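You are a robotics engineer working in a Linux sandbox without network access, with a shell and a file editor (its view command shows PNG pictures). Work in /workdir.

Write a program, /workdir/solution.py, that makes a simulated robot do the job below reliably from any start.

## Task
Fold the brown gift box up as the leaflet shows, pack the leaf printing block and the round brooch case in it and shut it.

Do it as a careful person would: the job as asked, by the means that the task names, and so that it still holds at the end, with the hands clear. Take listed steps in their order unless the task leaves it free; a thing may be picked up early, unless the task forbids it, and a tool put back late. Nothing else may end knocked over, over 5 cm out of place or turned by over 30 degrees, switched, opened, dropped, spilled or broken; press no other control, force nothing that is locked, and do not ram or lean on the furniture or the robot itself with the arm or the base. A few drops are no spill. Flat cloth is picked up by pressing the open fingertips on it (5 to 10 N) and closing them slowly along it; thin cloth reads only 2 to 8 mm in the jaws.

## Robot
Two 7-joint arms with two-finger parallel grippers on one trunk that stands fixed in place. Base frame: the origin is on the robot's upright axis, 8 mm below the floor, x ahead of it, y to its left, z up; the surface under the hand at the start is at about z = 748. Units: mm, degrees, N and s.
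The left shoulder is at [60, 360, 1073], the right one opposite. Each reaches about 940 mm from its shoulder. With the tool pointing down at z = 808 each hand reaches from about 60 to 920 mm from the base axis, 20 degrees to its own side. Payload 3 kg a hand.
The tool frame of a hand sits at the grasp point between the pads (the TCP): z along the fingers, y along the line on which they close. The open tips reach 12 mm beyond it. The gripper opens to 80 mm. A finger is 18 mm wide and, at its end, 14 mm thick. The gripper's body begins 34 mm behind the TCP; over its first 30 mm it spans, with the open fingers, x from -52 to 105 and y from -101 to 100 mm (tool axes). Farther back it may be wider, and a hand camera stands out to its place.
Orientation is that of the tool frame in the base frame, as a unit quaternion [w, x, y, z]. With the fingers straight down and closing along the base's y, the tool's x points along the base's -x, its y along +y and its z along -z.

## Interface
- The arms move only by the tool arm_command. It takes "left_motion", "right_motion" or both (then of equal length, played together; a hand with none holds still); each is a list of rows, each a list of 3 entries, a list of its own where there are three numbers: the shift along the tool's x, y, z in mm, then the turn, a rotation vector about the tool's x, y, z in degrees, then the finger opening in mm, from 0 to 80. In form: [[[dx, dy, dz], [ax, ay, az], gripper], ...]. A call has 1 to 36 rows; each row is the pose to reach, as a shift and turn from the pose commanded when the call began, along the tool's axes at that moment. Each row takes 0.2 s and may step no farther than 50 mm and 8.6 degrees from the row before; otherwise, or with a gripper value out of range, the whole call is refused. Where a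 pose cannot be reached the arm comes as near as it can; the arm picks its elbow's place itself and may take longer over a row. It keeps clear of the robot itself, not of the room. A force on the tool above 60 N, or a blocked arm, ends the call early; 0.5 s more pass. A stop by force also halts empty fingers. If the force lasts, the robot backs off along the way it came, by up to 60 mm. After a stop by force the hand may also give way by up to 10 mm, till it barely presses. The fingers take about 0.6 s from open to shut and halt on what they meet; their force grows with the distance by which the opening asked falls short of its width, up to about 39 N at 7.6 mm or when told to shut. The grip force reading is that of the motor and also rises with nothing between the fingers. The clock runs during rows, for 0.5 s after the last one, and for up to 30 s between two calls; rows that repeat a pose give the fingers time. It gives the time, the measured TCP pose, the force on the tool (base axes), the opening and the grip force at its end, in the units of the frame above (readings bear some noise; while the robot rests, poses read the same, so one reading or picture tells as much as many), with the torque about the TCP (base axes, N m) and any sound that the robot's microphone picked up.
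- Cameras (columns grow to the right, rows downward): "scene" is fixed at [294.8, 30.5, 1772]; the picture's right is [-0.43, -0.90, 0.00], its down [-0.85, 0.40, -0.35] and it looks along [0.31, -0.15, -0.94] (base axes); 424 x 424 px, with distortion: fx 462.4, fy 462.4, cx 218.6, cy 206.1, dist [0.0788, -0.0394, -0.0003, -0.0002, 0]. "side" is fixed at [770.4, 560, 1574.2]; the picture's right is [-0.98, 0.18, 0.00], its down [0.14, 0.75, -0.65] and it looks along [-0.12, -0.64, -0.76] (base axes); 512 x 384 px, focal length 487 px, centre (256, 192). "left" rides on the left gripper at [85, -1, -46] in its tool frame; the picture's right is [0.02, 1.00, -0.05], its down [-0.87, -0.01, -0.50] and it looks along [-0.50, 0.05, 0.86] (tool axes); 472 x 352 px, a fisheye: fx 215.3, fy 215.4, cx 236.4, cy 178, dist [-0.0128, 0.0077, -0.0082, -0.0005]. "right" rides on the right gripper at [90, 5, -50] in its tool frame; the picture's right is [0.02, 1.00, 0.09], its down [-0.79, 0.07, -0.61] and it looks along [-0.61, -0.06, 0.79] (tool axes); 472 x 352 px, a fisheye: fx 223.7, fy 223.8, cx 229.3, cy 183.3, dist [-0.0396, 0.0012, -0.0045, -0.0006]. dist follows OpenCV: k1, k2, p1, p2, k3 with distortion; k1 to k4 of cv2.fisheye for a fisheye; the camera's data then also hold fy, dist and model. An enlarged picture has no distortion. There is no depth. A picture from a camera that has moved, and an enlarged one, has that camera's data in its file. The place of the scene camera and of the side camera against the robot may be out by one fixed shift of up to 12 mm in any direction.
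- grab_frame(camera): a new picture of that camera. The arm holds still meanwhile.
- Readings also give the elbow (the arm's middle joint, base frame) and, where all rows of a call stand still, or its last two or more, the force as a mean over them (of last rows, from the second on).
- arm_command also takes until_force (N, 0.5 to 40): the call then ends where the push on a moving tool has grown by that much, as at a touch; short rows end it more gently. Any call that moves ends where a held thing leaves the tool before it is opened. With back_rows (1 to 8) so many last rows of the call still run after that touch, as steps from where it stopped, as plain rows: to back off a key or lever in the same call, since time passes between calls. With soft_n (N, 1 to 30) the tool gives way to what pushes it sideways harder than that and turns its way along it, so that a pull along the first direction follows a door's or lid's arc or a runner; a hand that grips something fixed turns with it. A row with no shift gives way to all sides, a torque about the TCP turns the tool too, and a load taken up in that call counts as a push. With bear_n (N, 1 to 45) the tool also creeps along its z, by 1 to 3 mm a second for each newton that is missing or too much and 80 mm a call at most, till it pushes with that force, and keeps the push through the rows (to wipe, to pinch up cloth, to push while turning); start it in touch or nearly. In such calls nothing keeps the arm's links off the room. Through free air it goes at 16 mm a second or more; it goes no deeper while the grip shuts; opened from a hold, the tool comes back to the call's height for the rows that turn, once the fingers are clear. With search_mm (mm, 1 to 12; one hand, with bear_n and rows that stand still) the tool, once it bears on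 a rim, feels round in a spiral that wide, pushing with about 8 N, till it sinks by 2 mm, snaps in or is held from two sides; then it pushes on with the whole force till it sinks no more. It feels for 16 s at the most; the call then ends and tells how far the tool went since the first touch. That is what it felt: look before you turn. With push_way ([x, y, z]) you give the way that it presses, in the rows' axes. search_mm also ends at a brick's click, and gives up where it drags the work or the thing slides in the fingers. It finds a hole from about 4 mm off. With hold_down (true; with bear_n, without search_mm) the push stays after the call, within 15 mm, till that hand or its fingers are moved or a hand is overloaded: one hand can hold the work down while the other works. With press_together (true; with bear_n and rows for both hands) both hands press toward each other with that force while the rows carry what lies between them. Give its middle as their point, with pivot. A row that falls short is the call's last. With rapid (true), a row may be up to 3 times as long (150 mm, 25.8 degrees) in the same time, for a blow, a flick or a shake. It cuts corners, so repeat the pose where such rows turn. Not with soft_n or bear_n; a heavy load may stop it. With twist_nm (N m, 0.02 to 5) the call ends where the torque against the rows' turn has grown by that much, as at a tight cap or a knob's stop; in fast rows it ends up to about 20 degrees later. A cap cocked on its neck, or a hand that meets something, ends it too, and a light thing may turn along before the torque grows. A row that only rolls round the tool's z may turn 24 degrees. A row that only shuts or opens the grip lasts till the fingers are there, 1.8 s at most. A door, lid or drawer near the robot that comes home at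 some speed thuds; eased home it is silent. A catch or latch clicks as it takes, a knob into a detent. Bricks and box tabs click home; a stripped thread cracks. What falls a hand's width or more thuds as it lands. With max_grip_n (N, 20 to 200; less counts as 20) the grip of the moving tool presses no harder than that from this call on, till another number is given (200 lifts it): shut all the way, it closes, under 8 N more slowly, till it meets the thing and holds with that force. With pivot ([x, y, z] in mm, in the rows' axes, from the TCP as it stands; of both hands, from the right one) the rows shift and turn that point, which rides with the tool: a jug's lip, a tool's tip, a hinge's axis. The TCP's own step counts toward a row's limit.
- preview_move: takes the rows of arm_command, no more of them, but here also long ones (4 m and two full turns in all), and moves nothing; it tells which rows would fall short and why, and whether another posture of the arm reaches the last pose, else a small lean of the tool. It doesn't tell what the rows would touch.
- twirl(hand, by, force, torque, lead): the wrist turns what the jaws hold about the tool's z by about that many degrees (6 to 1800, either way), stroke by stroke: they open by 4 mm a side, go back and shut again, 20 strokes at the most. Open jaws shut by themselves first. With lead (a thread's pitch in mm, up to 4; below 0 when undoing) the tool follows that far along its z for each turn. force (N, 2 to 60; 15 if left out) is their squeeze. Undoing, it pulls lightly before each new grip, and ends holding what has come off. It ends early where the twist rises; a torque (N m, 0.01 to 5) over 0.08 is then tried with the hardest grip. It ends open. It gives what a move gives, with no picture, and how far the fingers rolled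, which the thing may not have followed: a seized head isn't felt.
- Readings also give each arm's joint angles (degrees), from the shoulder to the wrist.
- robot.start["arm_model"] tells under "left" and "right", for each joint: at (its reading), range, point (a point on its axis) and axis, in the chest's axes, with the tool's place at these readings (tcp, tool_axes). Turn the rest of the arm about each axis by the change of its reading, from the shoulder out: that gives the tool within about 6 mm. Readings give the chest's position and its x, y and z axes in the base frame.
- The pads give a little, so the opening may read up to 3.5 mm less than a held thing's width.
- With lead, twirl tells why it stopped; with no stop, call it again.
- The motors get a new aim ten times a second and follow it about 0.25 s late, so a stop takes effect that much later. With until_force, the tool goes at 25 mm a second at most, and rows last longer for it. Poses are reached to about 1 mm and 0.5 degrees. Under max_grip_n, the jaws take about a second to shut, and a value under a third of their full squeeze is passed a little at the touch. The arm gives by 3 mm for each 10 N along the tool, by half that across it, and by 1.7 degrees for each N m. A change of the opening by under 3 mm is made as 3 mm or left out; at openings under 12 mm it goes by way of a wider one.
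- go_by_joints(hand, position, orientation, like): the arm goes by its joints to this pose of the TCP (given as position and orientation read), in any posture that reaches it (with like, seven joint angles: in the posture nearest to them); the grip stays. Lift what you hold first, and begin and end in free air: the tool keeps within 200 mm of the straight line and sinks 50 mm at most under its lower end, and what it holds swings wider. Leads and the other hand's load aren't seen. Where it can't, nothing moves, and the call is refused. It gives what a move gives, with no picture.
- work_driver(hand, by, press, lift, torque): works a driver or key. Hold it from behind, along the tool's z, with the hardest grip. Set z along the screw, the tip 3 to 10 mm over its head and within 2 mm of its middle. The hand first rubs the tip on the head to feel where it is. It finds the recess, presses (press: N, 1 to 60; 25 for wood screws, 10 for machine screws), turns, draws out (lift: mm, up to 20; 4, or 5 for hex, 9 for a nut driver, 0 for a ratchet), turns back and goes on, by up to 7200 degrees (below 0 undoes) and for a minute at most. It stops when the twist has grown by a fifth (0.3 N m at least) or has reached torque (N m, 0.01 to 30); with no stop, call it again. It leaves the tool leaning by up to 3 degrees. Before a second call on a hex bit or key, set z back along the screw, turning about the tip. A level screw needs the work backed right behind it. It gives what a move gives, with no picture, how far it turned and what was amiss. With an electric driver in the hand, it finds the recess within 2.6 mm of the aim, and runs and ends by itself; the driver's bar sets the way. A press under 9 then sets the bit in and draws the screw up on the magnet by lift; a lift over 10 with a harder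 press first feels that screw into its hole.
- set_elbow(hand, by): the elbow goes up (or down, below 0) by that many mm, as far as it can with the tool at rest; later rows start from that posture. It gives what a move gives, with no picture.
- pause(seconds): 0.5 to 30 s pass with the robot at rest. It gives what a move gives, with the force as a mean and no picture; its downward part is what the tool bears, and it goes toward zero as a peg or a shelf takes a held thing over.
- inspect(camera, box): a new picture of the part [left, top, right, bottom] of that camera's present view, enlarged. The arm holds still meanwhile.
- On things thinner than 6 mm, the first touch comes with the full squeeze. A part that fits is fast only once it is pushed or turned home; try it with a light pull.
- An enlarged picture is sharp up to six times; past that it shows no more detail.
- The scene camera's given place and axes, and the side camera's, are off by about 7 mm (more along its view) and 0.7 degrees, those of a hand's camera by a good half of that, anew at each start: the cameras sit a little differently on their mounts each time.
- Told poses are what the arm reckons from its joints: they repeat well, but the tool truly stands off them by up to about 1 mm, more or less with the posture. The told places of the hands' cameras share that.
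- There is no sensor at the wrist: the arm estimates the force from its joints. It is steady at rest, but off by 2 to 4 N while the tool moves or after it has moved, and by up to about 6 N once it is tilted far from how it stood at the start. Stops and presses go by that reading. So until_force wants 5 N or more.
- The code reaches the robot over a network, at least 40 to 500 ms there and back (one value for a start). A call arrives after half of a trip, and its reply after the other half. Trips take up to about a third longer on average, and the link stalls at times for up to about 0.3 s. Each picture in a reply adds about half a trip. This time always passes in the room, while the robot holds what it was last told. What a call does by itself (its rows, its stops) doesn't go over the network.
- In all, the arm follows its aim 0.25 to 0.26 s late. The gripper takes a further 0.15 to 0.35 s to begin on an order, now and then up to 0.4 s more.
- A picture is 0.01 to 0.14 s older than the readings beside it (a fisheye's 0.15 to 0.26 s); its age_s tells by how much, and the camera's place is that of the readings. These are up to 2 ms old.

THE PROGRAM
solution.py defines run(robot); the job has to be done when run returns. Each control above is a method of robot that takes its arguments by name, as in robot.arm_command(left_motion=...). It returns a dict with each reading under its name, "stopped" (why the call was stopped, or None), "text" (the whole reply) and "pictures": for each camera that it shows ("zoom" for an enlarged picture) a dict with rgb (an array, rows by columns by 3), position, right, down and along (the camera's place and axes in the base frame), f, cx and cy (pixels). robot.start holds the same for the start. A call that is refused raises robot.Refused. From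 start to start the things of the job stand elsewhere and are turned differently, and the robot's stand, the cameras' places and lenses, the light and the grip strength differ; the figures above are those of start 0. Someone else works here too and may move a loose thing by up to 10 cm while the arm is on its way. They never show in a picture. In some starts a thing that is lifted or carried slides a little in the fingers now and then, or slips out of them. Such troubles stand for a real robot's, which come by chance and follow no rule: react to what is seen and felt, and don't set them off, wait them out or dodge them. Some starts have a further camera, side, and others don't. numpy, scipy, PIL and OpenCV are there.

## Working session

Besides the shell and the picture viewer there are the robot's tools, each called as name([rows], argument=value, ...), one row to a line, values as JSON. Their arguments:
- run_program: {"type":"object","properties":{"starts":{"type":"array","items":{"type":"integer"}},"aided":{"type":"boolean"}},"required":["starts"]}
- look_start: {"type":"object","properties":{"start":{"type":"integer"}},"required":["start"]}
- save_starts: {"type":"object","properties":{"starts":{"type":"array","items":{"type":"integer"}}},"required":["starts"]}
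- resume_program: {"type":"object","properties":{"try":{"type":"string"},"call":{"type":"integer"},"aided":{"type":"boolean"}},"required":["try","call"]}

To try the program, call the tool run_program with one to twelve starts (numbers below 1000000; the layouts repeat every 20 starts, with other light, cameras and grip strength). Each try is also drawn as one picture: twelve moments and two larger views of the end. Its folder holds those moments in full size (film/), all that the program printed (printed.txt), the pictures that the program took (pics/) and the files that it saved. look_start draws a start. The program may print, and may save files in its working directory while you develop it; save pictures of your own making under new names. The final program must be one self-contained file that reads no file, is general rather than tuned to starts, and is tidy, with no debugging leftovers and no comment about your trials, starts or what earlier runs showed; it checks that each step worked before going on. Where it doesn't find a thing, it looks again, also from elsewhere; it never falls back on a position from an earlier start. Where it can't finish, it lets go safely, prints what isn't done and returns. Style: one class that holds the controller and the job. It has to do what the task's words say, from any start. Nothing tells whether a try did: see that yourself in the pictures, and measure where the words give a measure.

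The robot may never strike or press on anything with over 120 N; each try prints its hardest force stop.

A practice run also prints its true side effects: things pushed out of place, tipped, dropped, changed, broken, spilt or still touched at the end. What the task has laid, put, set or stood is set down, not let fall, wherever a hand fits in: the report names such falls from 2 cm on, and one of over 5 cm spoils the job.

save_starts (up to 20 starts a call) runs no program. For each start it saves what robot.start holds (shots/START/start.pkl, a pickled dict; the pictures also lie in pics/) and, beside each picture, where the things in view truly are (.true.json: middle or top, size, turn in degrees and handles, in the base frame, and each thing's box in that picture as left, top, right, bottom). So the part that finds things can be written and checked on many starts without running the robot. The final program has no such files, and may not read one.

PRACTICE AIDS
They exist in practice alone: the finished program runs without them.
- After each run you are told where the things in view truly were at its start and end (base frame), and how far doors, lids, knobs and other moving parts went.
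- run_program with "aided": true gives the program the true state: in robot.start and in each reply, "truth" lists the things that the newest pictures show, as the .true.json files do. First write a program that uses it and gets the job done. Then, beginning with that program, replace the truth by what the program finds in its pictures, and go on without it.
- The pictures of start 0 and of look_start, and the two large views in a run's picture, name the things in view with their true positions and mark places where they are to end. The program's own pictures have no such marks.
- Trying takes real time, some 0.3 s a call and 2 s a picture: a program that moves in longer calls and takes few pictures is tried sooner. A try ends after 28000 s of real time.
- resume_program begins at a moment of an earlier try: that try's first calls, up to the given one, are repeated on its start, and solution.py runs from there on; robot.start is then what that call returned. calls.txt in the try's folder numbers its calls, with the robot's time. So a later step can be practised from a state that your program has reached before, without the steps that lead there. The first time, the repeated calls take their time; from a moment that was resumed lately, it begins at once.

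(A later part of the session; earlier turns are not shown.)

```bash
cd /workdir && cat dev/src/a_head.py dev/src/b_move.py
```

```text
"""Fold a mailer-style gift box from its flat blank, pack two things in it and shut it.

Places are given in the box frame: its origin lies on the table under the middle of the box's floor,
y points to the front wall, z up. Lengths are in mm, angles in degrees; places on the table's map are x + iy.
"""
import itertools
import re

import cv2
import numpy as np
from scipy import ndimage
from scipy.optimize import least_squares
from scipy.spatial.transform import Rotation

X, Y, Z = np.eye(3)
DOWN = np.diag([-1., 1., -1.])
HANDS = {'left': 1, 'right': -1}    # the sign of y on each hand's own side
TIP = 12.3                          # from the TCP to the fingertips
BROWN = .10                         # warmth from which a pixel counts as card or wood
SET_TIME = 14                       # seconds that a fold is held, so that the crease takes it
SIDES, WINGS = ([(kind, 1), (kind, -1)] for kind in ('side', 'wing'))

# How far a panel's crease is from the middle and how wide the panel is; for walls also the y to lift at and to push at.
ENDS = {'inner': (134, 52), 'flap': (283.7, 41)}
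WALLS = {'side': (76.5, 49.5, -10, 30), 'wing': (72, 41.2, -220, -240)}
SHOULDER = {'left': 60 + 360j, 'right': 60 - 360j}
HAND_BALLS = [(0, y, -62, 40) for y in (-70, -25, 25, 70)] + [(80, 0, -62, 34), (0, 0, -125, 52), (0, 0, -195, 62)]

# For each of the goods: its place in the tray, the hand's roll and opening for it, and how it is told in a picture.
GOODS = {'block': {'place': 5 + 18j, 'roll': 0, 'opening': 61, 'channels': (1, 0, 0), 'likeness': .55},
         'case': {'place': -13 - 42j, 'roll': -90, 'opening': 70, 'channels': (2.5, -1.5, 0), 'likeness': .66}}

# What a stage needs around the box: half the outline of the zone that the hands sweep, a place that must be
# on the table, the left wrist's farthest place and the right wrist's nearest.
TRAY_STAGE = ((290j, 40 + 290j, 110 + 225j, 145 + 150j, 178 + 75j, 178 - 60j, 145 - 150j, 125 - 265j, 65 - 335j, -335j),
              -138 - 45j, 60 + 42j, -100 - 95j)
LID_STAGE = ((130j, 110 + 125j, 120, 125 - 140j, 168 - 200j, 168 - 290j, 110 - 400j, 110 - 520j, -520j),
             -125 - 230j, -120j, -89 - 285j)


def vec(*parts):
    return np.array(parts, float)


def sin(angle):
    return np.sin(np.radians(angle))


def cos(angle):
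    return np.cos(np.radians(angle))


def heading(way):
    return np.degrees(np.arctan2(way[1], way[0]))


def wrap(angle):
    return (angle + 180) % 360 - 180


def unit(v):
    return v / (np.linalg.norm(v, axis=-1, keepdims=True) + 1e-9)


def rot(axis, angle=1.):
    return Rotation.from_rotvec(np.asarray(axis, float) * angle, degrees=True).as_matrix()


def turn_between(first, second):
    return Rotation.from_matrix(first.T @ second).as_rotvec(degrees=True)


def tool(yaw=0., lean_x=0., lean_y=0.):
    """Fingers down, rolled by yaw, with the wrist leaning toward +x and +y."""
    return rot(Y, lean_x) @ rot(X, -lean_y) @ rot(Z, yaw) @ DOWN


def placed(pose, points):
    """Box-frame points in the base frame, for a box at pose = (x, y, z, yaw)."""
    return np.asarray(points, float) @ rot(Z, pose[3]).T + pose[:3]


def flat(points):
    return points[..., 0] + 1j * points[..., 1]


def lifted(place, z):
    return vec(place.real, place.imag, z)


def outside(places, half_length, half_width):
    """About how far places are outside a rectangle round the origin."""
    return np.maximum(abs(places.real) - half_length, abs(places.imag) - half_width)


def blank_panels():
    """The blank's pattern: for each panel its parent, a point on its crease, the crease's axis and its outline."""
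    def whole(*half):
        return list(half) + [(-x, y) for x, y in half[::-1]]

    def mirrored(sx, sy, *points):
        return [(sx * x, sy * y) for x, y in points]

    panels = {
        'floor': (None, (0, 0), X, whole((76.5, -81.5), (76.5, 81.5))),
        'front': ('floor', (0, 81.5), X, whole((78, 81.5), (78, 130.5))),
        'top': ('front', (0, 130.5), X, whole((74, 130.5), (74, 137.5))),
        'inner': ('top', (0, 137.5), X, whole((74, 137.5), (71.3, 186))),
        'back': ('floor', (0, -81.5), -X, whole((75.5, -81.5), (75.5, -130.5))),
        'lid': ('back', (0, -130.5), -X, whole((73, -130.5), (73, -283.7))),
        'flap': ('lid', (0, -283.7), -X, whole((67.5, -283.7), (55.8, -324.2))),
    }
    for s in (1, -1):
        panels['tab', s] = ('inner', (0, 186), X, mirrored(s, 1, (24, 186), (59, 186), (58, 188.8), (25, 188.8)))
        panels['side', s] = ('floor', (s * 76.5, 0), -s * Y,
                             mirrored(s, 1, (76.5, -78.3), (126, -78.3), (126, 78.3), (76.5, 78.3)))
        panels['wing', s] = ('lid', (s * 72, 0), -s * Y, mirrored(
            s, -1, (113.2, 181.5), (113.2, 261.2), (72, 277.4), (72, 134.5), (85, 140.3), (97, 152.7)))
        for e, end in ((1, 139.5), (-1, 134.4)):
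            panels['ear', s, e] = (('side', s), (0, e * 78.3), e * X, mirrored(
                s, e, (79, 78.3), (124.2, 78.3), (124.2, end - 21), (114.3, end), (79, end)))
    return panels


PANELS = blank_panels()


def shape(folds):
    """Each panel's corners (at mid thickness) and normal in the box frame, with the creases bent as in folds."""
    frames = {None: (np.eye(3), vec(0, 0, 1.5))}
    panels = {}
    for name, (parent, crease, axis, outline) in PANELS.items():
        turn, shift = frames[parent]
        if folds.get(name):
            bent = turn @ rot(axis, folds[name])
            turn, shift = bent, shift + (turn - bent) @ vec(*crease, 0)
        frames[name] = turn, shift
        panels[name] = np.array(outline) @ turn[:, :2].T + shift, turn[:, 2]
    return panels


def good_face(name):
    """How bright the top of one of the goods is, in cells of 2 mm, and how much each cell counts."""
    x, y = np.mgrid[-52:53:2, -52:53:2]
    if name == 'block':
        leaf = (abs(x + 1) < 27) & (abs(y) < np.minimum(2.5 + (x + 28) / 4, 12.5))
        layers = ((abs(x) < 38.5) & (abs(y) < 23.5)) - 1.1 * leaf, (abs(x) < 44) & (abs(y) < 29)
    else:
        radius = np.hypot(x, y)
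        layers = (radius > 27) + .5 * (abs(radius - 14) < 2.5), radius < 33
    return cv2.GaussianBlur(np.dstack(layers).astype('f4'), (0, 0), 1.3)


def steady_pushes():
    """Arcs along which the flat blank follows two fingertips that push on one of its edges.

    Each is (the place on the edge, the way into the card, the opening, the blank's shifts, its turns).
    """
    middle, gyration = -62j, 150
    edges = [(-324.2j, 1j, 70), (188.8j, -1j, 70)]
    edges += [(s * x + 1j * y, -s, opening) for s in (1, -1) for x, y, opening in ((125, -55, 80), (125, 55, 80), (113.2, -221, 40))]
    for (place, way, opening), slant, offset in itertools.product(edges, (-.25, 0, .25), (-.33, .001, .33)):
        force = way * np.exp(1j * slant)
        bend = (np.conj(place + 1j * way * offset * opening - middle) * force).imag / gyration ** 2
        for length in (12, 25, 45, 70, 100, 140, 190):
            turns = np.exp(1j * bend * np.linspace(0, length, 4))
            yield place, way, opening, middle * (1 - turns) + force * (turns - 1) / (1j * bend), turns


class OutOfReach(RuntimeError):
    pass


class GiftBoxJob:
    def __init__(self, robot):
        self.robot = robot
        self.reading = robot.start
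        self.aim = {hand: (*self.measured(hand), min(80., robot.start[hand + '_width'])) for hand in HANDS}
        self.lens = {hand: self.study_lens(hand) for hand in HANDS}
        self.mount_error = {hand: np.zeros(6) for hand in HANDS}
        self.white = {}
        self.box = vec(0, 0, 740, 0)    # x, y, table height, yaw
        self.folds = {}
        self.kept = .59                 # the share of a fold that the card keeps
        self.clicks = 0
        self.elbows = dict.fromkeys(HANDS, 0)
        self.pinning = set()            # the hands that hold the card down

    # ---------------------------------------------------------------- moving

    def measured(self, hand):
        w, x, y, z = self.reading[hand + '_orientation']
        return vec(*self.reading[hand + '_position']), Rotation.from_quat([x, y, z, w]).as_matrix()

    def force(self, hand):
        """The force on a hand in the box's axes."""
        return vec(*self.reading[hand + '_wrist_force']) @ rot(Z, self.box[3])

    def spot(self, hand, part=(0, 0, TIP)):
        """Where a point of the hand is in the box frame."""
        position, turn = self.measured(hand)
        return (position + turn @ part - self.box[:3]) @ rot(Z, self.box[3])

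    def key(self, place, turn, opening, part=(0, 0, TIP)):
        """The hand pose that puts the tool-frame point `part` on a place in the box frame."""
        return placed(self.box, vec(*place) - turn @ part), rot(Z, self.box[3]) @ turn, opening

    def take(self, reply):
        self.reading = reply
        self.clicks += sum(line.count('click') for line in reply['text'].splitlines() if 'heard' in line)

    def wait(self, seconds):
        self.take(self.robot.pause(seconds=seconds))

    def rows(self, hand, keys, step=30., swing=6.):
        """Poses from the present aim through the keys, at most step mm and swing degrees apart."""
        position, turn, _ = self.aim[hand]
        rows = []
        for goal, goal_turn, opening in keys:
            change = turn_between(turn, goal_turn)
            count = int(np.ceil(max(1, np.linalg.norm(goal - position) / step, np.linalg.norm(change) / swing)))
            rows += [(position + (goal - position) * t, turn @ rot(change, t), opening)
                     for t in np.arange(1, count + 1) / count]
            position, turn = goal, goal_turn
        return rows

    def play(self, paths, may_stop=False, **options):
        """Run rows for one hand or both. Returns why they stopped early, if that was allowed."""
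        while any(paths.values()):
            motions = {}
            for hand, rows in paths.items():
                position, turn, _ = self.aim[hand]
                motions[hand + '_motion'] = [
                    [((p - position) @ turn).round(3).tolist(), turn_between(turn, r).round(3).tolist(), float(opening)]
                    for p, r, opening in rows[:36]]
            self.take(self.robot.arm_command(**motions, **options))
            self.aim.update({hand: rows[:36][-1] for hand, rows in paths.items()})
            stopped, wanted = self.reading['stopped'], dict(self.aim)
            short = re.search(r'(left|right) hand out of reach.*?row (\d+).*short by ([\d.]+) mm', self.reading['text'])
            if stopped:
                self.aim = {hand: (*self.measured(hand), wanted[hand][2]) for hand in HANDS}
                if may_stop:
                    return stopped
                if 'held thing left' not in stopped:
                    raise RuntimeError(stopped)
                # Card that slides between the fingers stops both arms: take up their aims again and go on.
                done = int(re.search(r'row (\d+)', stopped).group(1)) - 1
            elif short:
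                self.aim.update({hand: (*self.measured(hand), wanted[hand][2]) for hand in paths})
                if float(short.group(3)) > 12:
                    raise OutOfReach(short.group(0))
                done = int(short.group(2))
            else:
                paths = {hand: rows[36:] for hand, rows in paths.items()}
                continue
            length = len(next(iter(paths.values())))
            paths = {hand: paths.get(hand, [wanted[hand]] * length)[done:] for hand in (HANDS if stopped else paths)}
            paths = {hand: self.rows(hand, rows[:1], 40, 8) + rows[1:] for hand, rows in paths.items()}
            length = max(map(len, paths.values()))
            paths = {hand: rows[:1] * (length - len(rows)) + rows for hand, rows in paths.items()}
        return None

    def move(self, hand, keys, step=30., swing=6., **options):
        return self.play({hand: self.rows(hand, keys, step, swing)}, **options)

    def touch(self, hand, key, force=6):
        """Go slowly toward a pose till the hand meets something; tells whether it did."""
        return bool(self.move(hand, [key], 4, may_stop=True, until_force=force))

    def shifted(self, hand, shift):
        """The present aim, moved along the box's axes."""
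        position, turn, opening = self.aim[hand]
        return position + rot(Z, self.box[3]) @ shift, turn, opening

    def grip(self, hand, opening, **options):
        self.move(hand, [(*self.aim[hand][:2], opening)] * 3, **options)

    @staticmethod
    def easy_roll(hand, position):
        """The roll at which the wrist's last joint is in the middle of its range."""
        return np.angle(flat(position) - SHOULDER[hand], True) - 45 * HANDS[hand]

    def eased(self, hand, key):
        """A pose, leant about its TCP as far as it takes to keep the wrist from crowding the shoulder."""
        position, turn, opening = key
        wrist = position - 210 * turn[:, 2]
        out = flat(wrist) - SHOULDER[hand]
        lack = 72 + np.sqrt(max(0, 200 ** 2 - (wrist[2] - self.box[2] - 337) ** 2)) - abs(out)
        return position, rot(unit(vec(-out.imag, out.real, 0)), np.degrees(max(lack, 0) / 200)) @ turn, opening

    def route(self, hand, key, height=110.):
        """Rows that rise, cross over and come down on a pose, rolling the way that the wrist allows."""
        def raised(pose):
            position, turn, _ = pose
            lean = unit(np.cross(-Z, turn[:, 2])) * np.degrees(np.arccos(min(1, -turn[2, 2])))
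            middle = self.easy_roll(hand, position)
            roll = middle + wrap(heading((rot(lean).T @ turn @ DOWN)[:, 0]) - middle)
            rise = max(0, self.box[2] + height - position[2])
            return vec(*position + rise * vec(*-turn[:2, 2], 1), *lean, roll)

        start, goal = raised(self.aim[hand]), raised(key)
        count = int(np.ceil(max(1, np.linalg.norm((goal - start)[:3]) / 36, np.linalg.norm((goal - start)[3:]) / 8)))
        keys = [(start[:3], *self.aim[hand][1:])]
        for t in np.arange(1, count + 1) / count:
            # Changing height at the high end keeps the hand under the other arm's wrist.
            early = t * (1 - t) * np.clip((start[2] - goal[2]) / 100, -.8, .8)
            at = start + (goal - start) * (t + early * vec(-1, -1, 1, 1, 1, 1, 0))
            keys.append((at[:3], rot(at[3:6]) @ tool(at[6]), key[2]))
        keys += [(key[0] + (goal[:3] - key[0]) * share, *key[1:]) for share in (.6, .35, .18, .06, 0)]
        rows = self.rows(hand, keys, 45, 8.5)
        return self.rows(hand, [self.eased(hand, row) for row in rows], 46, 8.55)

    def travel(self, hand, key, height=110.):
        if hand in self.pinning:
            self.pinning.remove(hand)
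            self.move(hand, [self.shifted(hand, 22 * Z)], 6)
            position, turn, opening = self.aim[hand]
            self.move(hand, [(position - 70 * turn[:, 2], turn, opening)])
        try:
            self.play({hand: self.route(hand, key, height)})
        except OutOfReach:
            self.take_posture(hand, self.parked(hand), 0)
            self.swing_elbow(hand, self.elbows[hand])
            self.play({hand: self.route(hand, key, height)})

    def arm_chain(self, hand, joints):
        """For these joint angles, a point on each joint's axis followed by the TCP, and the tool's orientation."""
        model = self.robot.start['arm_model'][hand]
        turn, shift, points = np.eye(3), vec(*self.robot.start['chest position']), []
        for point, axis, change in zip(model['point'], model['axis'], np.subtract(joints, model['at'])):
            points.append(turn @ point + shift)
            turn = turn @ rot(axis, change)
            shift = points[-1] - turn @ point
        return points + [turn @ model['tcp'] + shift], turn @ np.transpose(model['tool_axes'])

    def elbow_swing(self, hand, joints):
        """By how many degrees these joint angles swing the elbow outward from straight up."""
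        points, _ = self.arm_chain(hand, joints)
        along, upper = unit(points[5] - points[0]), points[3] - points[0]
        aside = unit(np.cross(Z, along))
        return HANDS[hand] * heading((upper @ np.cross(along, aside), upper @ aside))

    def take_posture(self, hand, key, swing):
        """Go by the joints to a pose, with the elbow swung outward by that angle."""
        def misses(joints):
            points, reached = self.arm_chain(hand, joints)
            return np.r_[points[7] - position, 3 * turn_between(reached, turn),
                         self.elbow_swing(hand, joints) - swing, (joints - near) / 50]

        position, turn, _ = key
        near = vec(*self.reading[hand + '_joint angles'])
        if swing == 0:
            out = flat(position - 210 * turn[:, 2]) - SHOULDER[hand]
            roll = wrap(heading(-turn[:, 0]) - self.easy_roll(hand, position))
            near = vec(-HANDS[hand] * np.angle(out, True), (abs(out) - 430) / 5.5, 0, 130, 0, 50, HANDS[hand] * roll - 45)
        self.take(self.robot.go_by_joints(hand=hand, position=position.tolist(), like=least_squares(misses, near).x.tolist(),
                                          orientation=np.roll(Rotation.from_matrix(turn).as_quat(), 1).tolist()))
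        if self.reading['stopped']:
            self.aim = {each: (*self.measured(each), self.aim[each][2]) for each in HANDS}
            raise RuntimeError(self.reading['stopped'])
        self.aim[hand] = position, turn, self.aim[hand][2]

    def swing_elbow(self, hand, wanted=0):
        """Bring the elbow, which drifts as the hand moves about, to an angle. Swung out, the forearms clear each other."""
        now = self.elbow_swing(hand, self.reading[hand + '_joint angles'])
        for swing in np.linspace(wanted, now, int(abs(wanted - now) / 15 + .75), endpoint=False)[::-1]:
            self.take_posture(hand, self.aim[hand], swing)

    def travel_both(self, keys, height=110.):
        paths = {hand: self.route(hand, key, height) for hand, key in keys.items()}
        length = max(map(len, paths.values()))
        self.play({hand: rows + rows[-1:] * (length - len(rows)) for hand, rows in paths.items()})

    def parked(self, hand):
        return self.lookout(hand, (30, 400 * HANDS[hand], 340), -90 * HANDS[hand], 0)

    def park(self, hand):
        self.travel(hand, self.parked(hand))
        self.swing_elbow(hand)
```

```bash
cd /workdir && cat dev/src/c_see.py dev/src/d_plan.py
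```

```text
    # ---------------------------------------------------------------- seeing

    def study_lens(self, hand):
        """Each pixel's ray in the camera's axes, and which pixels look past the hand itself."""
        camera = self.robot.start['pictures'][hand]
        position, turn = self.measured(hand)
        rows, columns = np.indices(camera['rgb'].shape[:2])
        plane = np.dstack([(columns - camera['cx']) / camera['f'], (rows - camera['cy']) / camera['fy']])
        angles = np.linspace(0, 1.3, 400)
        angle = np.interp(np.linalg.norm(plane, axis=2), self.distorted(camera, angles), angles)[..., None]
        rays = np.dstack([unit(plane) * np.sin(angle), np.cos(angle)])
        way = rays @ np.array([camera['right'], camera['down'], camera['along']]) @ turn
        mount = (camera['position'] - position) @ turn
        clear = (way[..., 0] * (TIP - mount[2]) > way[..., 2] * (15 - mount[0])) & (np.linalg.norm(plane, axis=2) < 1)
        return {'rays': rays.astype('f4'), 'clear': ndimage.binary_erosion(clear, iterations=3), 'mount': mount}

    @staticmethod
    def distorted(camera, angle):
        return angle * np.polyval([*camera['dist'][::-1], 1], np.minimum(angle, 1.3) ** 2)

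    def lookout(self, hand, place, roll=0., lean=15.):
        """The hand pose that holds its camera at a place in the box frame, or as near it as is easy for the arm."""
        position, turn, opening = self.key(place, rot(Z, roll) @ tool(0, lean), 80, self.lens[hand]['mount'])
        out = flat(position - 210 * turn[:, 2]) - SHOULDER[hand]
        return position + lifted(out * (np.clip(abs(out), 325, 755) / abs(out) - 1), 0), turn, opening

    def photograph(self, hand):
        self.wait(.5)
        return self.develop(hand, self.robot.grab_frame(camera=hand)['pictures'][hand])

    def develop(self, hand, picture):
        """Add to a picture how much warmer than the grey table each pixel is, leaving out both hands."""
        rgb = cv2.GaussianBlur(picture['rgb'].astype('f4'), (0, 0), .7) + 1
        clear = self.lens[hand]['clear'].copy()
        position, turn, _ = self.aim['left' if hand == 'right' else 'right']
        for *part, radius in HAND_BALLS:
            centre = np.array([picture['right'], picture['down'], picture['along']]) @ (position + turn @ part - picture['position'])
            clear &= self.lens[hand]['rays'] @ centre < np.sqrt(abs(centre @ centre - radius ** 2))
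        if hand not in self.white:
            lit = rgb[clear & (rgb[..., 2] > np.percentile(rgb[..., 2][clear], 60))]
            self.white[hand] = np.median(lit / lit[:, 1:2], axis=0)
        rgb /= self.white[hand]
        warmth = (rgb[..., 0] - rgb[..., 2]) / (rgb[..., 0] + rgb[..., 2] + 10)
        return dict(picture, hand=hand, colour=np.where(clear[..., None], rgb, np.nan), warmth=np.where(clear, warmth, np.nan))

    def camera_pose(self, view, error=None):
        error = self.mount_error[view['hand']] if error is None else error
        axes = np.array([view['right'], view['down'], view['along']]).T
        return view['position'] + axes @ error[:3], axes @ rot(error[3:])

    def sample(self, view, layer, points):
        """What a layer of the picture shows at a grid of base-frame points; NaN where it cannot see them."""
        eye, axes = self.camera_pose(view)
        way = (points - eye) @ axes
        angle = np.arctan2(np.hypot(way[..., 0], way[..., 1]), way[..., 2])
        pixels = unit(way[..., :2]) * self.distorted(view, angle)[..., None] * (view['f'], view['fy']) + (view['cx'], view['cy'])
        return cv2.remap(view[layer], pixels.astype('f4'), None, cv2.INTER_LINEAR, borderValue=(np.nan,) * 3)

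    def table_grid(self, cell, height=0.):
        x, y = np.meshgrid(np.arange(100, 1100, cell), np.arange(-900, 600, cell), indexing='ij')
        return np.dstack([x, y, np.full(x.shape, self.box[2] + height)])

    @staticmethod
    def silhouette(eye, folds):
        """The panels as a camera at eye (box frame) sees them against the table: (corners, their shadows)."""
        for corners, normal in shape(folds).values():
            corners = np.vstack([corners, corners + 1.5 * normal * np.sign((eye - corners[0]) @ normal)])
            shadows = (eye + (corners - eye) * eye[2] / np.maximum(eye[2] - corners[:, 2:], 20))[:, :2]
            hull = cv2.convexHull(shadows.astype('f4'), returnPoints=False)[:, 0]
            yield corners[hull], shadows[hull]

    def search_box(self, view):
        """Find the box anywhere in a picture by sliding and turning its silhouette over the table."""
        grid = self.table_grid(6)
        brown = np.nan_to_num(np.clip((self.sample(view, 'warmth', grid) - BROWN) * 20, -1, 1))
        brown = np.pad(brown, 60)
        pattern = np.zeros((121, 121), 'f4')
        for _, shadows in self.silhouette(vec(0, -70, view['position'][2] - self.box[2]), self.folds):
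            cv2.fillConvexPoly(pattern, np.round(shadows[:, ::-1] / 6 + 60).astype('i4'), 1)
        pattern = 3 * pattern - 2 * cv2.dilate(pattern, np.ones((7, 7)))
        best = -np.inf
        for yaw in range(-180, 180, 3):
            turned = cv2.warpAffine(pattern, cv2.getRotationMatrix2D((60, 60), yaw, 1), (121, 121))
            _, score, _, (column, row) = cv2.minMaxLoc(cv2.matchTemplate(brown, turned, cv2.TM_CCORR))
            if score > best:
                best, self.box = score, vec(*grid[row, column], yaw)

    def guess_folds(self, view, creases):
        """Set each named crease to the angle at which the silhouette best covers the brown in the picture."""
        x, y = np.mgrid[-250:250, -450:300]
        warmth = self.sample(view, 'warmth', placed(self.box, np.dstack([x, y, 0 * x])))
        brown = np.nan_to_num(np.clip((warmth - BROWN) * 20, -1, 1))
        eye = (self.camera_pose(view)[0] - self.box[:3]) @ rot(Z, self.box[3])

        def cover(name, angle):
            covered = np.zeros(x.shape, 'u1')
            for _, shadows in self.silhouette(eye, {**self.folds, name: angle}):
                cv2.fillConvexPoly(covered, np.round(shadows[:, ::-1] + (450, 250)).astype('i4'), 1)
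            return (brown * covered).sum() - 2 * abs(angle - self.folds.get(name, 0))

        for crease in creases:
            self.folds = {**self.folds, crease: max(range(0, 121, 5), key=lambda angle: cover(crease, angle))}

    def match_edges(self, view, reach):
        """Pair points of the expected silhouette with card-to-table edges within reach of them."""
        eye, axes = self.camera_pose(view)
        local_eye = (eye - self.box[:3]) @ rot(Z, self.box[3])
        covered = np.zeros((1400, 1400), 'u1')
        names, points, ways, shadows_at, normals = [], [], [], [], []
        for index, (corners, shadows) in enumerate(self.silhouette(local_eye, self.folds)):
            cv2.fillConvexPoly(covered, np.round((shadows[:, ::-1] + 700) * 16).astype('i4'), 1, shift=4)
            for k in range(len(corners)):
                run = shadows[k] - shadows[k - 1]
                length = np.linalg.norm(run)
                for t in np.linspace(3, length - 3, int(length / 4)) / length if length > 9 else ():
                    names.append(index)
                    points.append(corners[k - 1] + t * (corners[k] - corners[k - 1]))
                    ways.append(corners[k] - corners[k - 1])
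                    shadows_at.append(shadows[k - 1] + t * run)
                    normals.append(vec(run[1], -run[0]) / length)
        names, points, ways, shadows_at, normals = map(np.array, (names, points, ways, shadows_at, normals))
        outer = np.ones(len(names), bool)
        for distance in (2, 4, 7):
            outer &= covered[tuple(np.clip(np.round(shadows_at + distance * normals + 700), 0, 1399).astype(int).T)] == 0
        names, points, ways, shadows_at, normals = (a[outer] for a in (names, points, ways, shadows_at, normals))
        offsets = np.arange(-reach - 4, reach + 4.1, .5)
        lines = shadows_at[:, None] + offsets[:, None] * normals[:, None]
        lines = placed(self.box, np.dstack([lines, np.zeros(lines.shape[:2])]))
        profile = self.sample(view, 'warmth', lines)
        seen = ~np.isnan(profile).any(axis=1)
        profile = np.nan_to_num(profile)
        fall = -ndimage.gaussian_filter1d(profile, 2, axis=1, order=1, mode='nearest')
        each, peak = np.arange(len(fall)), fall[:, 8:-8].argmax(axis=1) + 8
        before, at, after = (fall[each, peak + k] for k in (-1, 0, 1))
        inside, outside = profile[each, peak - 8], profile[each, peak + 8]
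        found = seen & (at >= np.maximum(before, after)) & (inside - outside > .06) & (inside > BROWN) & (outside < BROWN)
        nudge = .5 * (after - before) / np.maximum(2 * at - before - after, 1e-9)
        edges = lines[each, peak] + nudge[:, None] * (lines[each, peak + 1] - lines[each, peak])
        return {'view': view, 'panel': names[found], 'point': points[found], 'way': ways[found],
                'ray': unit(edges[found] - eye) @ axes, 'expected': names[seen]}

    def fit(self, views, creases=(), reaches=(10, 4), calibrate=False, height_known=True):
        """Refine the box's pose, the named creases and, if asked, the cameras' mounts.

        Returns for each panel in sight the share of its silhouette that the pictures bear out.
        """
        hands = sorted({view['hand'] for view in views}) if calibrate else []
        prior = np.r_[self.box, [self.folds.get(name, 0) for name in creases], np.zeros(6 * len(hands))]
        spread = np.r_[20, 20, .05 if height_known else 20, 10, [20] * len(creases), ([3] * 3 + [.3] * 3) * len(hands)]

        def unpack(guess):
            errors = dict(zip(hands, guess[4 + len(creases):].reshape(-1, 6)))
            return guess[:4], {**self.folds, **dict(zip(creases, guess[4:]))}, {**self.mount_error, **errors}

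        def frames(folds):
            return np.array([np.c_[[c[1] - c[0], c[2] - c[0], normal, c[0]], (0, 0, 0, 1)] for c, normal in shape(folds).values()])

        def misses(guess):
            box, folds, errors = unpack(guess)
            bend = unbend @ frames(folds)
            result = []
            for match in matches:
                eye, axes = self.camera_pose(match['view'], errors[match['view']['hand']])
                own = bend[match['panel']]
                ends = [placed(box, np.einsum('ni,nij->nj', p, own[:, :3, :3]) + own[:, 3, :3]) - eye
                        for p in (match['point'], match['point'] + match['way'])]
                result.append(match['view']['f'] * (unit(np.cross(*ends)) @ axes * match['ray']).sum(axis=1))
            return np.concatenate(result)

        def softened(guess):
            miss = misses(guess)
            return np.r_[miss / np.hypot(1, miss * 6 / reach) ** .75, (guess - prior) / spread]

        guess = np.concatenate([prior[:4 + len(creases)], *(self.mount_error[hand] for hand in hands)])
        for reach in reaches:
            matches = [self.match_edges(view, reach) for view in views]
            unbend = np.linalg.inv(frames(self.folds))
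            guess = least_squares(softened, guess, x_scale=spread, max_nfev=25, ftol=1e-5).x
            self.box, self.folds, self.mount_error = unpack(guess)
        agreeing = np.concatenate([match['panel'] for match in matches])[np.abs(misses(guess)) < 1.3]
        expected = np.concatenate([match['expected'] for match in matches])
        shares = {name: np.sum(agreeing == index) / np.sum(expected == index)
                  for index, name in enumerate(PANELS) if np.sum(expected == index) > 5}
        return {**shares, 'all': len(agreeing) / max(len(expected), 60)}

    def find_good(self, view, name):
        """Where a picture shows the face of one of the goods: its place and heading in the box frame, or None."""
        face, middle = good_face(name), flat((view['position'] - self.box[:3]) @ rot(Z, self.box[3]))
        for span, step in ((340, 20), (70, 3)):
            x, y = np.mgrid[-span:span:2, -span:span:2]
            grid = placed(self.box, lifted(middle, 28) + np.dstack([x, y, 0 * x]))
            warmth = self.sample(view, 'warmth', grid)
            light = np.log(self.sample(view, 'colour', grid) / 100) @ GOODS[name]['channels']
            light = cv2.GaussianBlur(np.nan_to_num(light).astype('f4'), (0, 0), .9)
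            hue = cv2.blur(np.nan_to_num(warmth), (15, 15))
            possible = hue > BROWN if name == 'block' else hue < BROWN / 2
            possible &= cv2.blur(np.isnan(warmth).astype('f4'), (27, 27)) < .03
            possible &= (self.inset(flat(grid)) > 0) & (abs(flat(grid) - SHOULDER['left']) < 850)
            matches = []
            for angle in range(0, 360, step if name == 'block' else 360):
                pattern, weight = cv2.split(cv2.warpAffine(face, cv2.getRotationMatrix2D((26, 26), angle, 1), (53, 53)))
                weight /= weight.sum()
                pattern -= (pattern * weight).sum()
                spread = abs(cv2.filter2D(light ** 2, -1, weight) - cv2.filter2D(light, -1, weight) ** 2) + .002
                likeness = cv2.filter2D(light, -1, pattern * weight) / np.sqrt((pattern ** 2 * weight).sum() * spread)
                _, score, _, (column, row) = cv2.minMaxLoc(likeness * possible)
                matches.append((score, row, column, angle))
            score, row, column, angle = max(matches)
            middle += x[row, column] + 1j * y[row, column]
        return (middle, angle) if score > GOODS[name]['likeness'] else None

    # ---------------------------------------------------------------- making room

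    def map_table(self, views):
        """Find the table's near edge, and how far each place is from the other things that stand on it."""
        cell = 3
        grid = self.table_grid(cell)
        blank = np.zeros(grid.shape[:2], 'u1')
        for corners, _ in shape(self.folds).values():
            cv2.fillConvexPoly(blank, np.round((placed(self.box, corners) - grid[0, 0])[:, 1::-1] / cell).astype('i4'), 1)
        apart = ndimage.distance_transform_edt(blank == 0) * cell > 14
        rise, brown, marked, seen = (np.zeros(blank.shape) for _ in range(4))
        for view in views:
            light = np.log(self.sample(view, 'colour', grid)[..., 1])
            table = np.nanmedian(light[apart & (ndimage.distance_transform_edt(blank == 0) * cell < 60)])
            beyond, before = np.roll(light, -3, axis=0), np.roll(light, 3, axis=0)
            step = np.roll(light, -1, axis=0) - np.roll(light, 1, axis=0)
            rise += np.where(apart & (beyond > table - .4) & (beyond > before + .1) & (step > 0), np.minimum(step, .4), 0)
            brown += ndimage.binary_opening((self.sample(view, 'warmth', grid) > BROWN * 1.3) & apart, iterations=2)
            marked += np.hypot(*np.gradient(light)) > .03
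            seen += ~np.isnan(light)
        best = -1
        for inward in np.exp(1j * np.radians(np.arange(-20, 20, .5))):
            depth, under_box = (flat(grid) / inward).real.ravel(), (flat(self.box) / inward).real
            votes = np.bincount((depth // cell + 200).astype(int), rise.ravel() * (depth < under_box - 30))
            votes = np.convolve(votes, (1, 2, 1), 'same')
            if votes.max() > best:
                best, self.edge = votes.max(), (inward, (votes.argmax() - 199.5) * cell)
        on_table = apart & (self.inset(flat(grid)) > 20) & (np.abs(grid[..., 1] + 100) < 550)
        things = (brown > 0) & on_table
        things |= (marked > 0) & on_table & (ndimage.distance_transform_edt(~things) * cell < 60)
        things = ndimage.binary_opening(ndimage.binary_closing(things, iterations=8)) | (on_table & (seen == 0))
        distance = ndimage.distance_transform_edt(~things) - ndimage.distance_transform_edt(things)
        self.clearance = distance * cell, flat(grid[0, 0]), cell

    def room(self, places):
        """How far places are from the nearest thing on the table."""
        distance, corner, cell = self.clearance
        cells = (places - corner) / cell
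        return ndimage.map_coordinates(distance, (cells.real, cells.imag), order=0, mode='nearest')

    def inset(self, places):
        """How far places lie behind the table's near edge."""
        return (places / self.edge[0]).real - self.edge[1]

    def spot_cost(self, stage, places, turns):
        """How badly each of these poses of the box suits a stage."""
        def lack(margin, softness):
            return np.logaddexp(0, -margin / softness) * softness

        outline, support, farthest, nearest = stage
        zone = np.concatenate([np.linspace(a, b, int(abs(a - b) / 35) + 1, endpoint=False) for a, b in zip(outline, outline[1:])])
        zone = np.r_[zone, .4 * zone[::2].real + 1j * zone[::2].imag]
        zone = np.r_[zone, -zone.conj()]
        return (5 * lack(self.room(places[:, None] + turns[:, None] * zone).min(axis=1), 8)
                + 2.5 * lack(self.inset(places + turns * support), 8)
                + 8 * lack(785 - abs(places + turns * farthest - SHOULDER['left']), 8)
                + 8 * lack(abs(places + turns * nearest - SHOULDER['right']) - 232, 9)
                + (np.angle(turns, True) / 4) ** 2 + (np.angle(turns, True) / 14) ** 6 + abs(places - 480) / 10)

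    def choose_spot(self, stage):
        """The pose of the box that suits a stage best."""
        places = flat(self.table_grid(7)[28:100, 65:145]).ravel()
        yaws = np.arange(-21, 22, 3)
        costs = [self.spot_cost(stage, places, np.full(len(places), np.exp(1j * np.radians(yaw)))) for yaw in yaws]
        yaw, place = np.unravel_index(np.argmin(costs), np.shape(costs))
        return vec(places[place].real, places[place].imag, self.box[2], yaws[yaw])

    def plan_push(self, goal):
        """The first of up to four pushes that take the blank to a good spot; None if it lies well as it is."""
        def lack(margin):
            return np.maximum(0, -margin).reshape(*margin.shape[:2], -1).max(axis=2)

        pushes = list(steady_pushes())
        edge, way, opening, shifts, swings = map(np.array, zip(*pushes))
        outline = np.array([58 + 189j, 72 + 184j, 114 + 139j, 125 + 118j, 126 + 40j, 126 - 40j, 124 - 120j,
                            113 - 182j, 113 - 261j, 56 - 324j, -324j, 187j])
        outline = np.r_[outline, -outline[:-2].conj()]
        hand = (edge - 19 * way)[:, None, None]
        fingers = hand + way[:, None, None] * (-9 + 1j * vec(-1, 1) * (opening[:, None, None] / 2 + 14))
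        body = hand + way[:, None, None] * (-20 + 1j * vec(-100, 100))
        place, turn = np.array([flat(self.box)]), np.exp(1j * np.radians(self.box[3:]))
        spent, first = np.zeros(1), None
        best = self.spot_cost(TRAY_STAGE, place, turn)[0], None
        for _ in range(4):
            places, turns = place[:, None, None] + turn[:, None, None] * shifts, turn[:, None, None] * swings

            def at(points):
                return places[..., None] + turns[..., None] * points

            stretch = abs(at(hand) - SHOULDER['right'])
            spent = (spent[:, None] + 6 + abs(shifts[:, -1]) / 30 + 6 * lack(self.room(at(outline)[:, :, 1:]) - 12)
                     + 40 * lack(self.room(at(fingers)) - 6) + 2 * lack(self.room(at(body)) + 15)
                     + 30 * lack(np.minimum(stretch - 235, 775 - stretch)) + 12 * (lack(self.inset(at(fingers)) + 10) > 0)
                     + 2 * lack(self.inset(at(np.array([-62j, -230j, 130j]))) - (90, 30, 20))).ravel()
            place, turn = places[..., -1].ravel(), turns[..., -1].ravel()
            first = np.arange(len(pushes)) if first is None else np.repeat(first, len(pushes))
            yaw = np.angle(turn, True)
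            order = np.argsort(spent + .3 * abs(place - flat(goal)) + abs(yaw - goal[3]))[:3000]
            totals = spent[order] + self.spot_cost(TRAY_STAGE, place[order], turn[order])
            if totals.min() < best[0]:
                best = totals.min(), pushes[first[order[totals.argmin()]]]
            _, distinct = np.unique(np.c_[place.real // 25, place.imag // 25, yaw // 8][order], axis=0, return_index=True)
            place, turn, spent, first = (a[order[np.sort(distinct)[:50]]] for a in (place, turn, spent, first))
        return best[1]

    def survey(self):
        """Look over the table with both hands, find the blank and map what stands around it."""
        views = []
        for x in (400, 640):
            self.travel_both({'left': self.lookout('left', (x, 200, 480), lean=10),
                              'right': self.lookout('right', (x, -260, 480), lean=10)}, 340)
            views += [self.photograph(hand) for hand in HANDS]
        for view in views[1:]:
            self.search_box(view)
            if self.fit(views, reaches=(16, 8, 4), calibrate=True, height_known=False)['all'] > .5:
                self.map_table(views)
                return True
        self.box = vec(0, 0, 740, 0)
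        return False

    def locate(self, hand, y, creases=(), height=280):
        """Look at the box from above its end at y, and update its pose and the named creases."""
        for rise in (0, 80, 160):
            self.travel(hand, self.lookout(hand, (0, y, height + rise), -90 * HANDS[hand], rise / 10 - 5))
            self.swing_elbow(hand, self.elbows[hand])
            view, folds = self.photograph(hand), self.folds
            for lost in (False, True):
                if lost:
                    self.search_box(view)
                self.fit([view], (), (12, 6))
                self.guess_folds(view, creases)
                if self.fit([view], creases, (12, 6, 4))['all'] > .55:
                    return
                self.folds = folds
        raise RuntimeError('the box is not to be seen as expected')

    def feel_table(self, hand='right'):
        """Touch the blank's floor: that gives the table's height."""
        def at(z):
            return self.key((0, 0, z), tool(90), 80)

        self.travel(hand, at(30), 150)
        if not self.touch(hand, at(-25)):
            raise RuntimeError('the table is not where it seemed')
        self.box[2] += self.spot(hand)[2] - 3
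        self.move(hand, [at(-1.5)], 3)
        self.box[2] += self.spot(hand)[2] - 3

    def push_blank(self, hand='right'):
        """Push the flat blank by its edges to where there is room to fold it."""
        goal = self.choose_spot(TRAY_STAGE)
        for _ in range(12):
            self.locate(hand, -250, height=330)
            push = self.plan_push(goal)
            if push is None:
                return
            edge, way, opening, shifts, turns = push
            middle = self.easy_roll(hand, self.box) - 40 - self.box[3]
            roll = middle + wrap(2 * (np.angle(way, True) - middle)) / 2
            centre = shifts[-1] / (1 - turns[-1])

            def at(turn, gap, z):
                place = centre + turn * (edge - (9 + gap) * way - centre)
                return self.key((place.real, place.imag, z), tool(roll + np.angle(turn, True)), opening)

            # Fingertips that start beyond the table must pass over its edge.
            z = 1 if self.inset(flat(at(1, 9, 0)[0])) > 50 else 1.9
            self.travel(hand, at(1, 9, 4))
            self.move(hand, [at(1, 9, z)] * 2)
            z += np.clip(z - self.spot(hand)[2], -.7, .7)
            blocked = self.move(hand, [at(turn, 0, z) for turn in turns[-1] ** np.linspace(0, 1, 9)], 8, 4,
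                                may_stop=True, until_force=12)
            self.move(hand, [self.shifted(hand, vec(-4 * way.real, -4 * way.imag, 4))])
            if not blocked:
                self.box = vec(*placed(self.box, (shifts[-1].real, shifts[-1].imag, 0)), self.box[3] + np.angle(turns[-1], True))
        raise RuntimeError('the blank does not go to a free place')

    def calibrate_cameras(self):
        """See the blank with each hand rolled three ways: that tells how the cameras really sit on the hands."""
        views = []
        for hand, own in (('right', -1), ('left', 1)):
            middle = self.easy_roll(hand, self.box) - self.box[3] - 15 * own
            for roll, back, height, lean in ((90, 110, 280, 5), (0, 110, 210, 12), (-90, -10, 300, 18)):
                roll = middle + roll * own
                self.travel(hand, self.lookout(hand, vec(0, 20 * own - 50, height) - back * rot(Z, roll) @ X, roll, lean))
                views.append(self.photograph(hand))
            self.park(hand)
        if self.fit(views, reaches=(10, 4, 4), calibrate=True)['all'] < .6:
            raise RuntimeError('the views of the blank do not agree')
```

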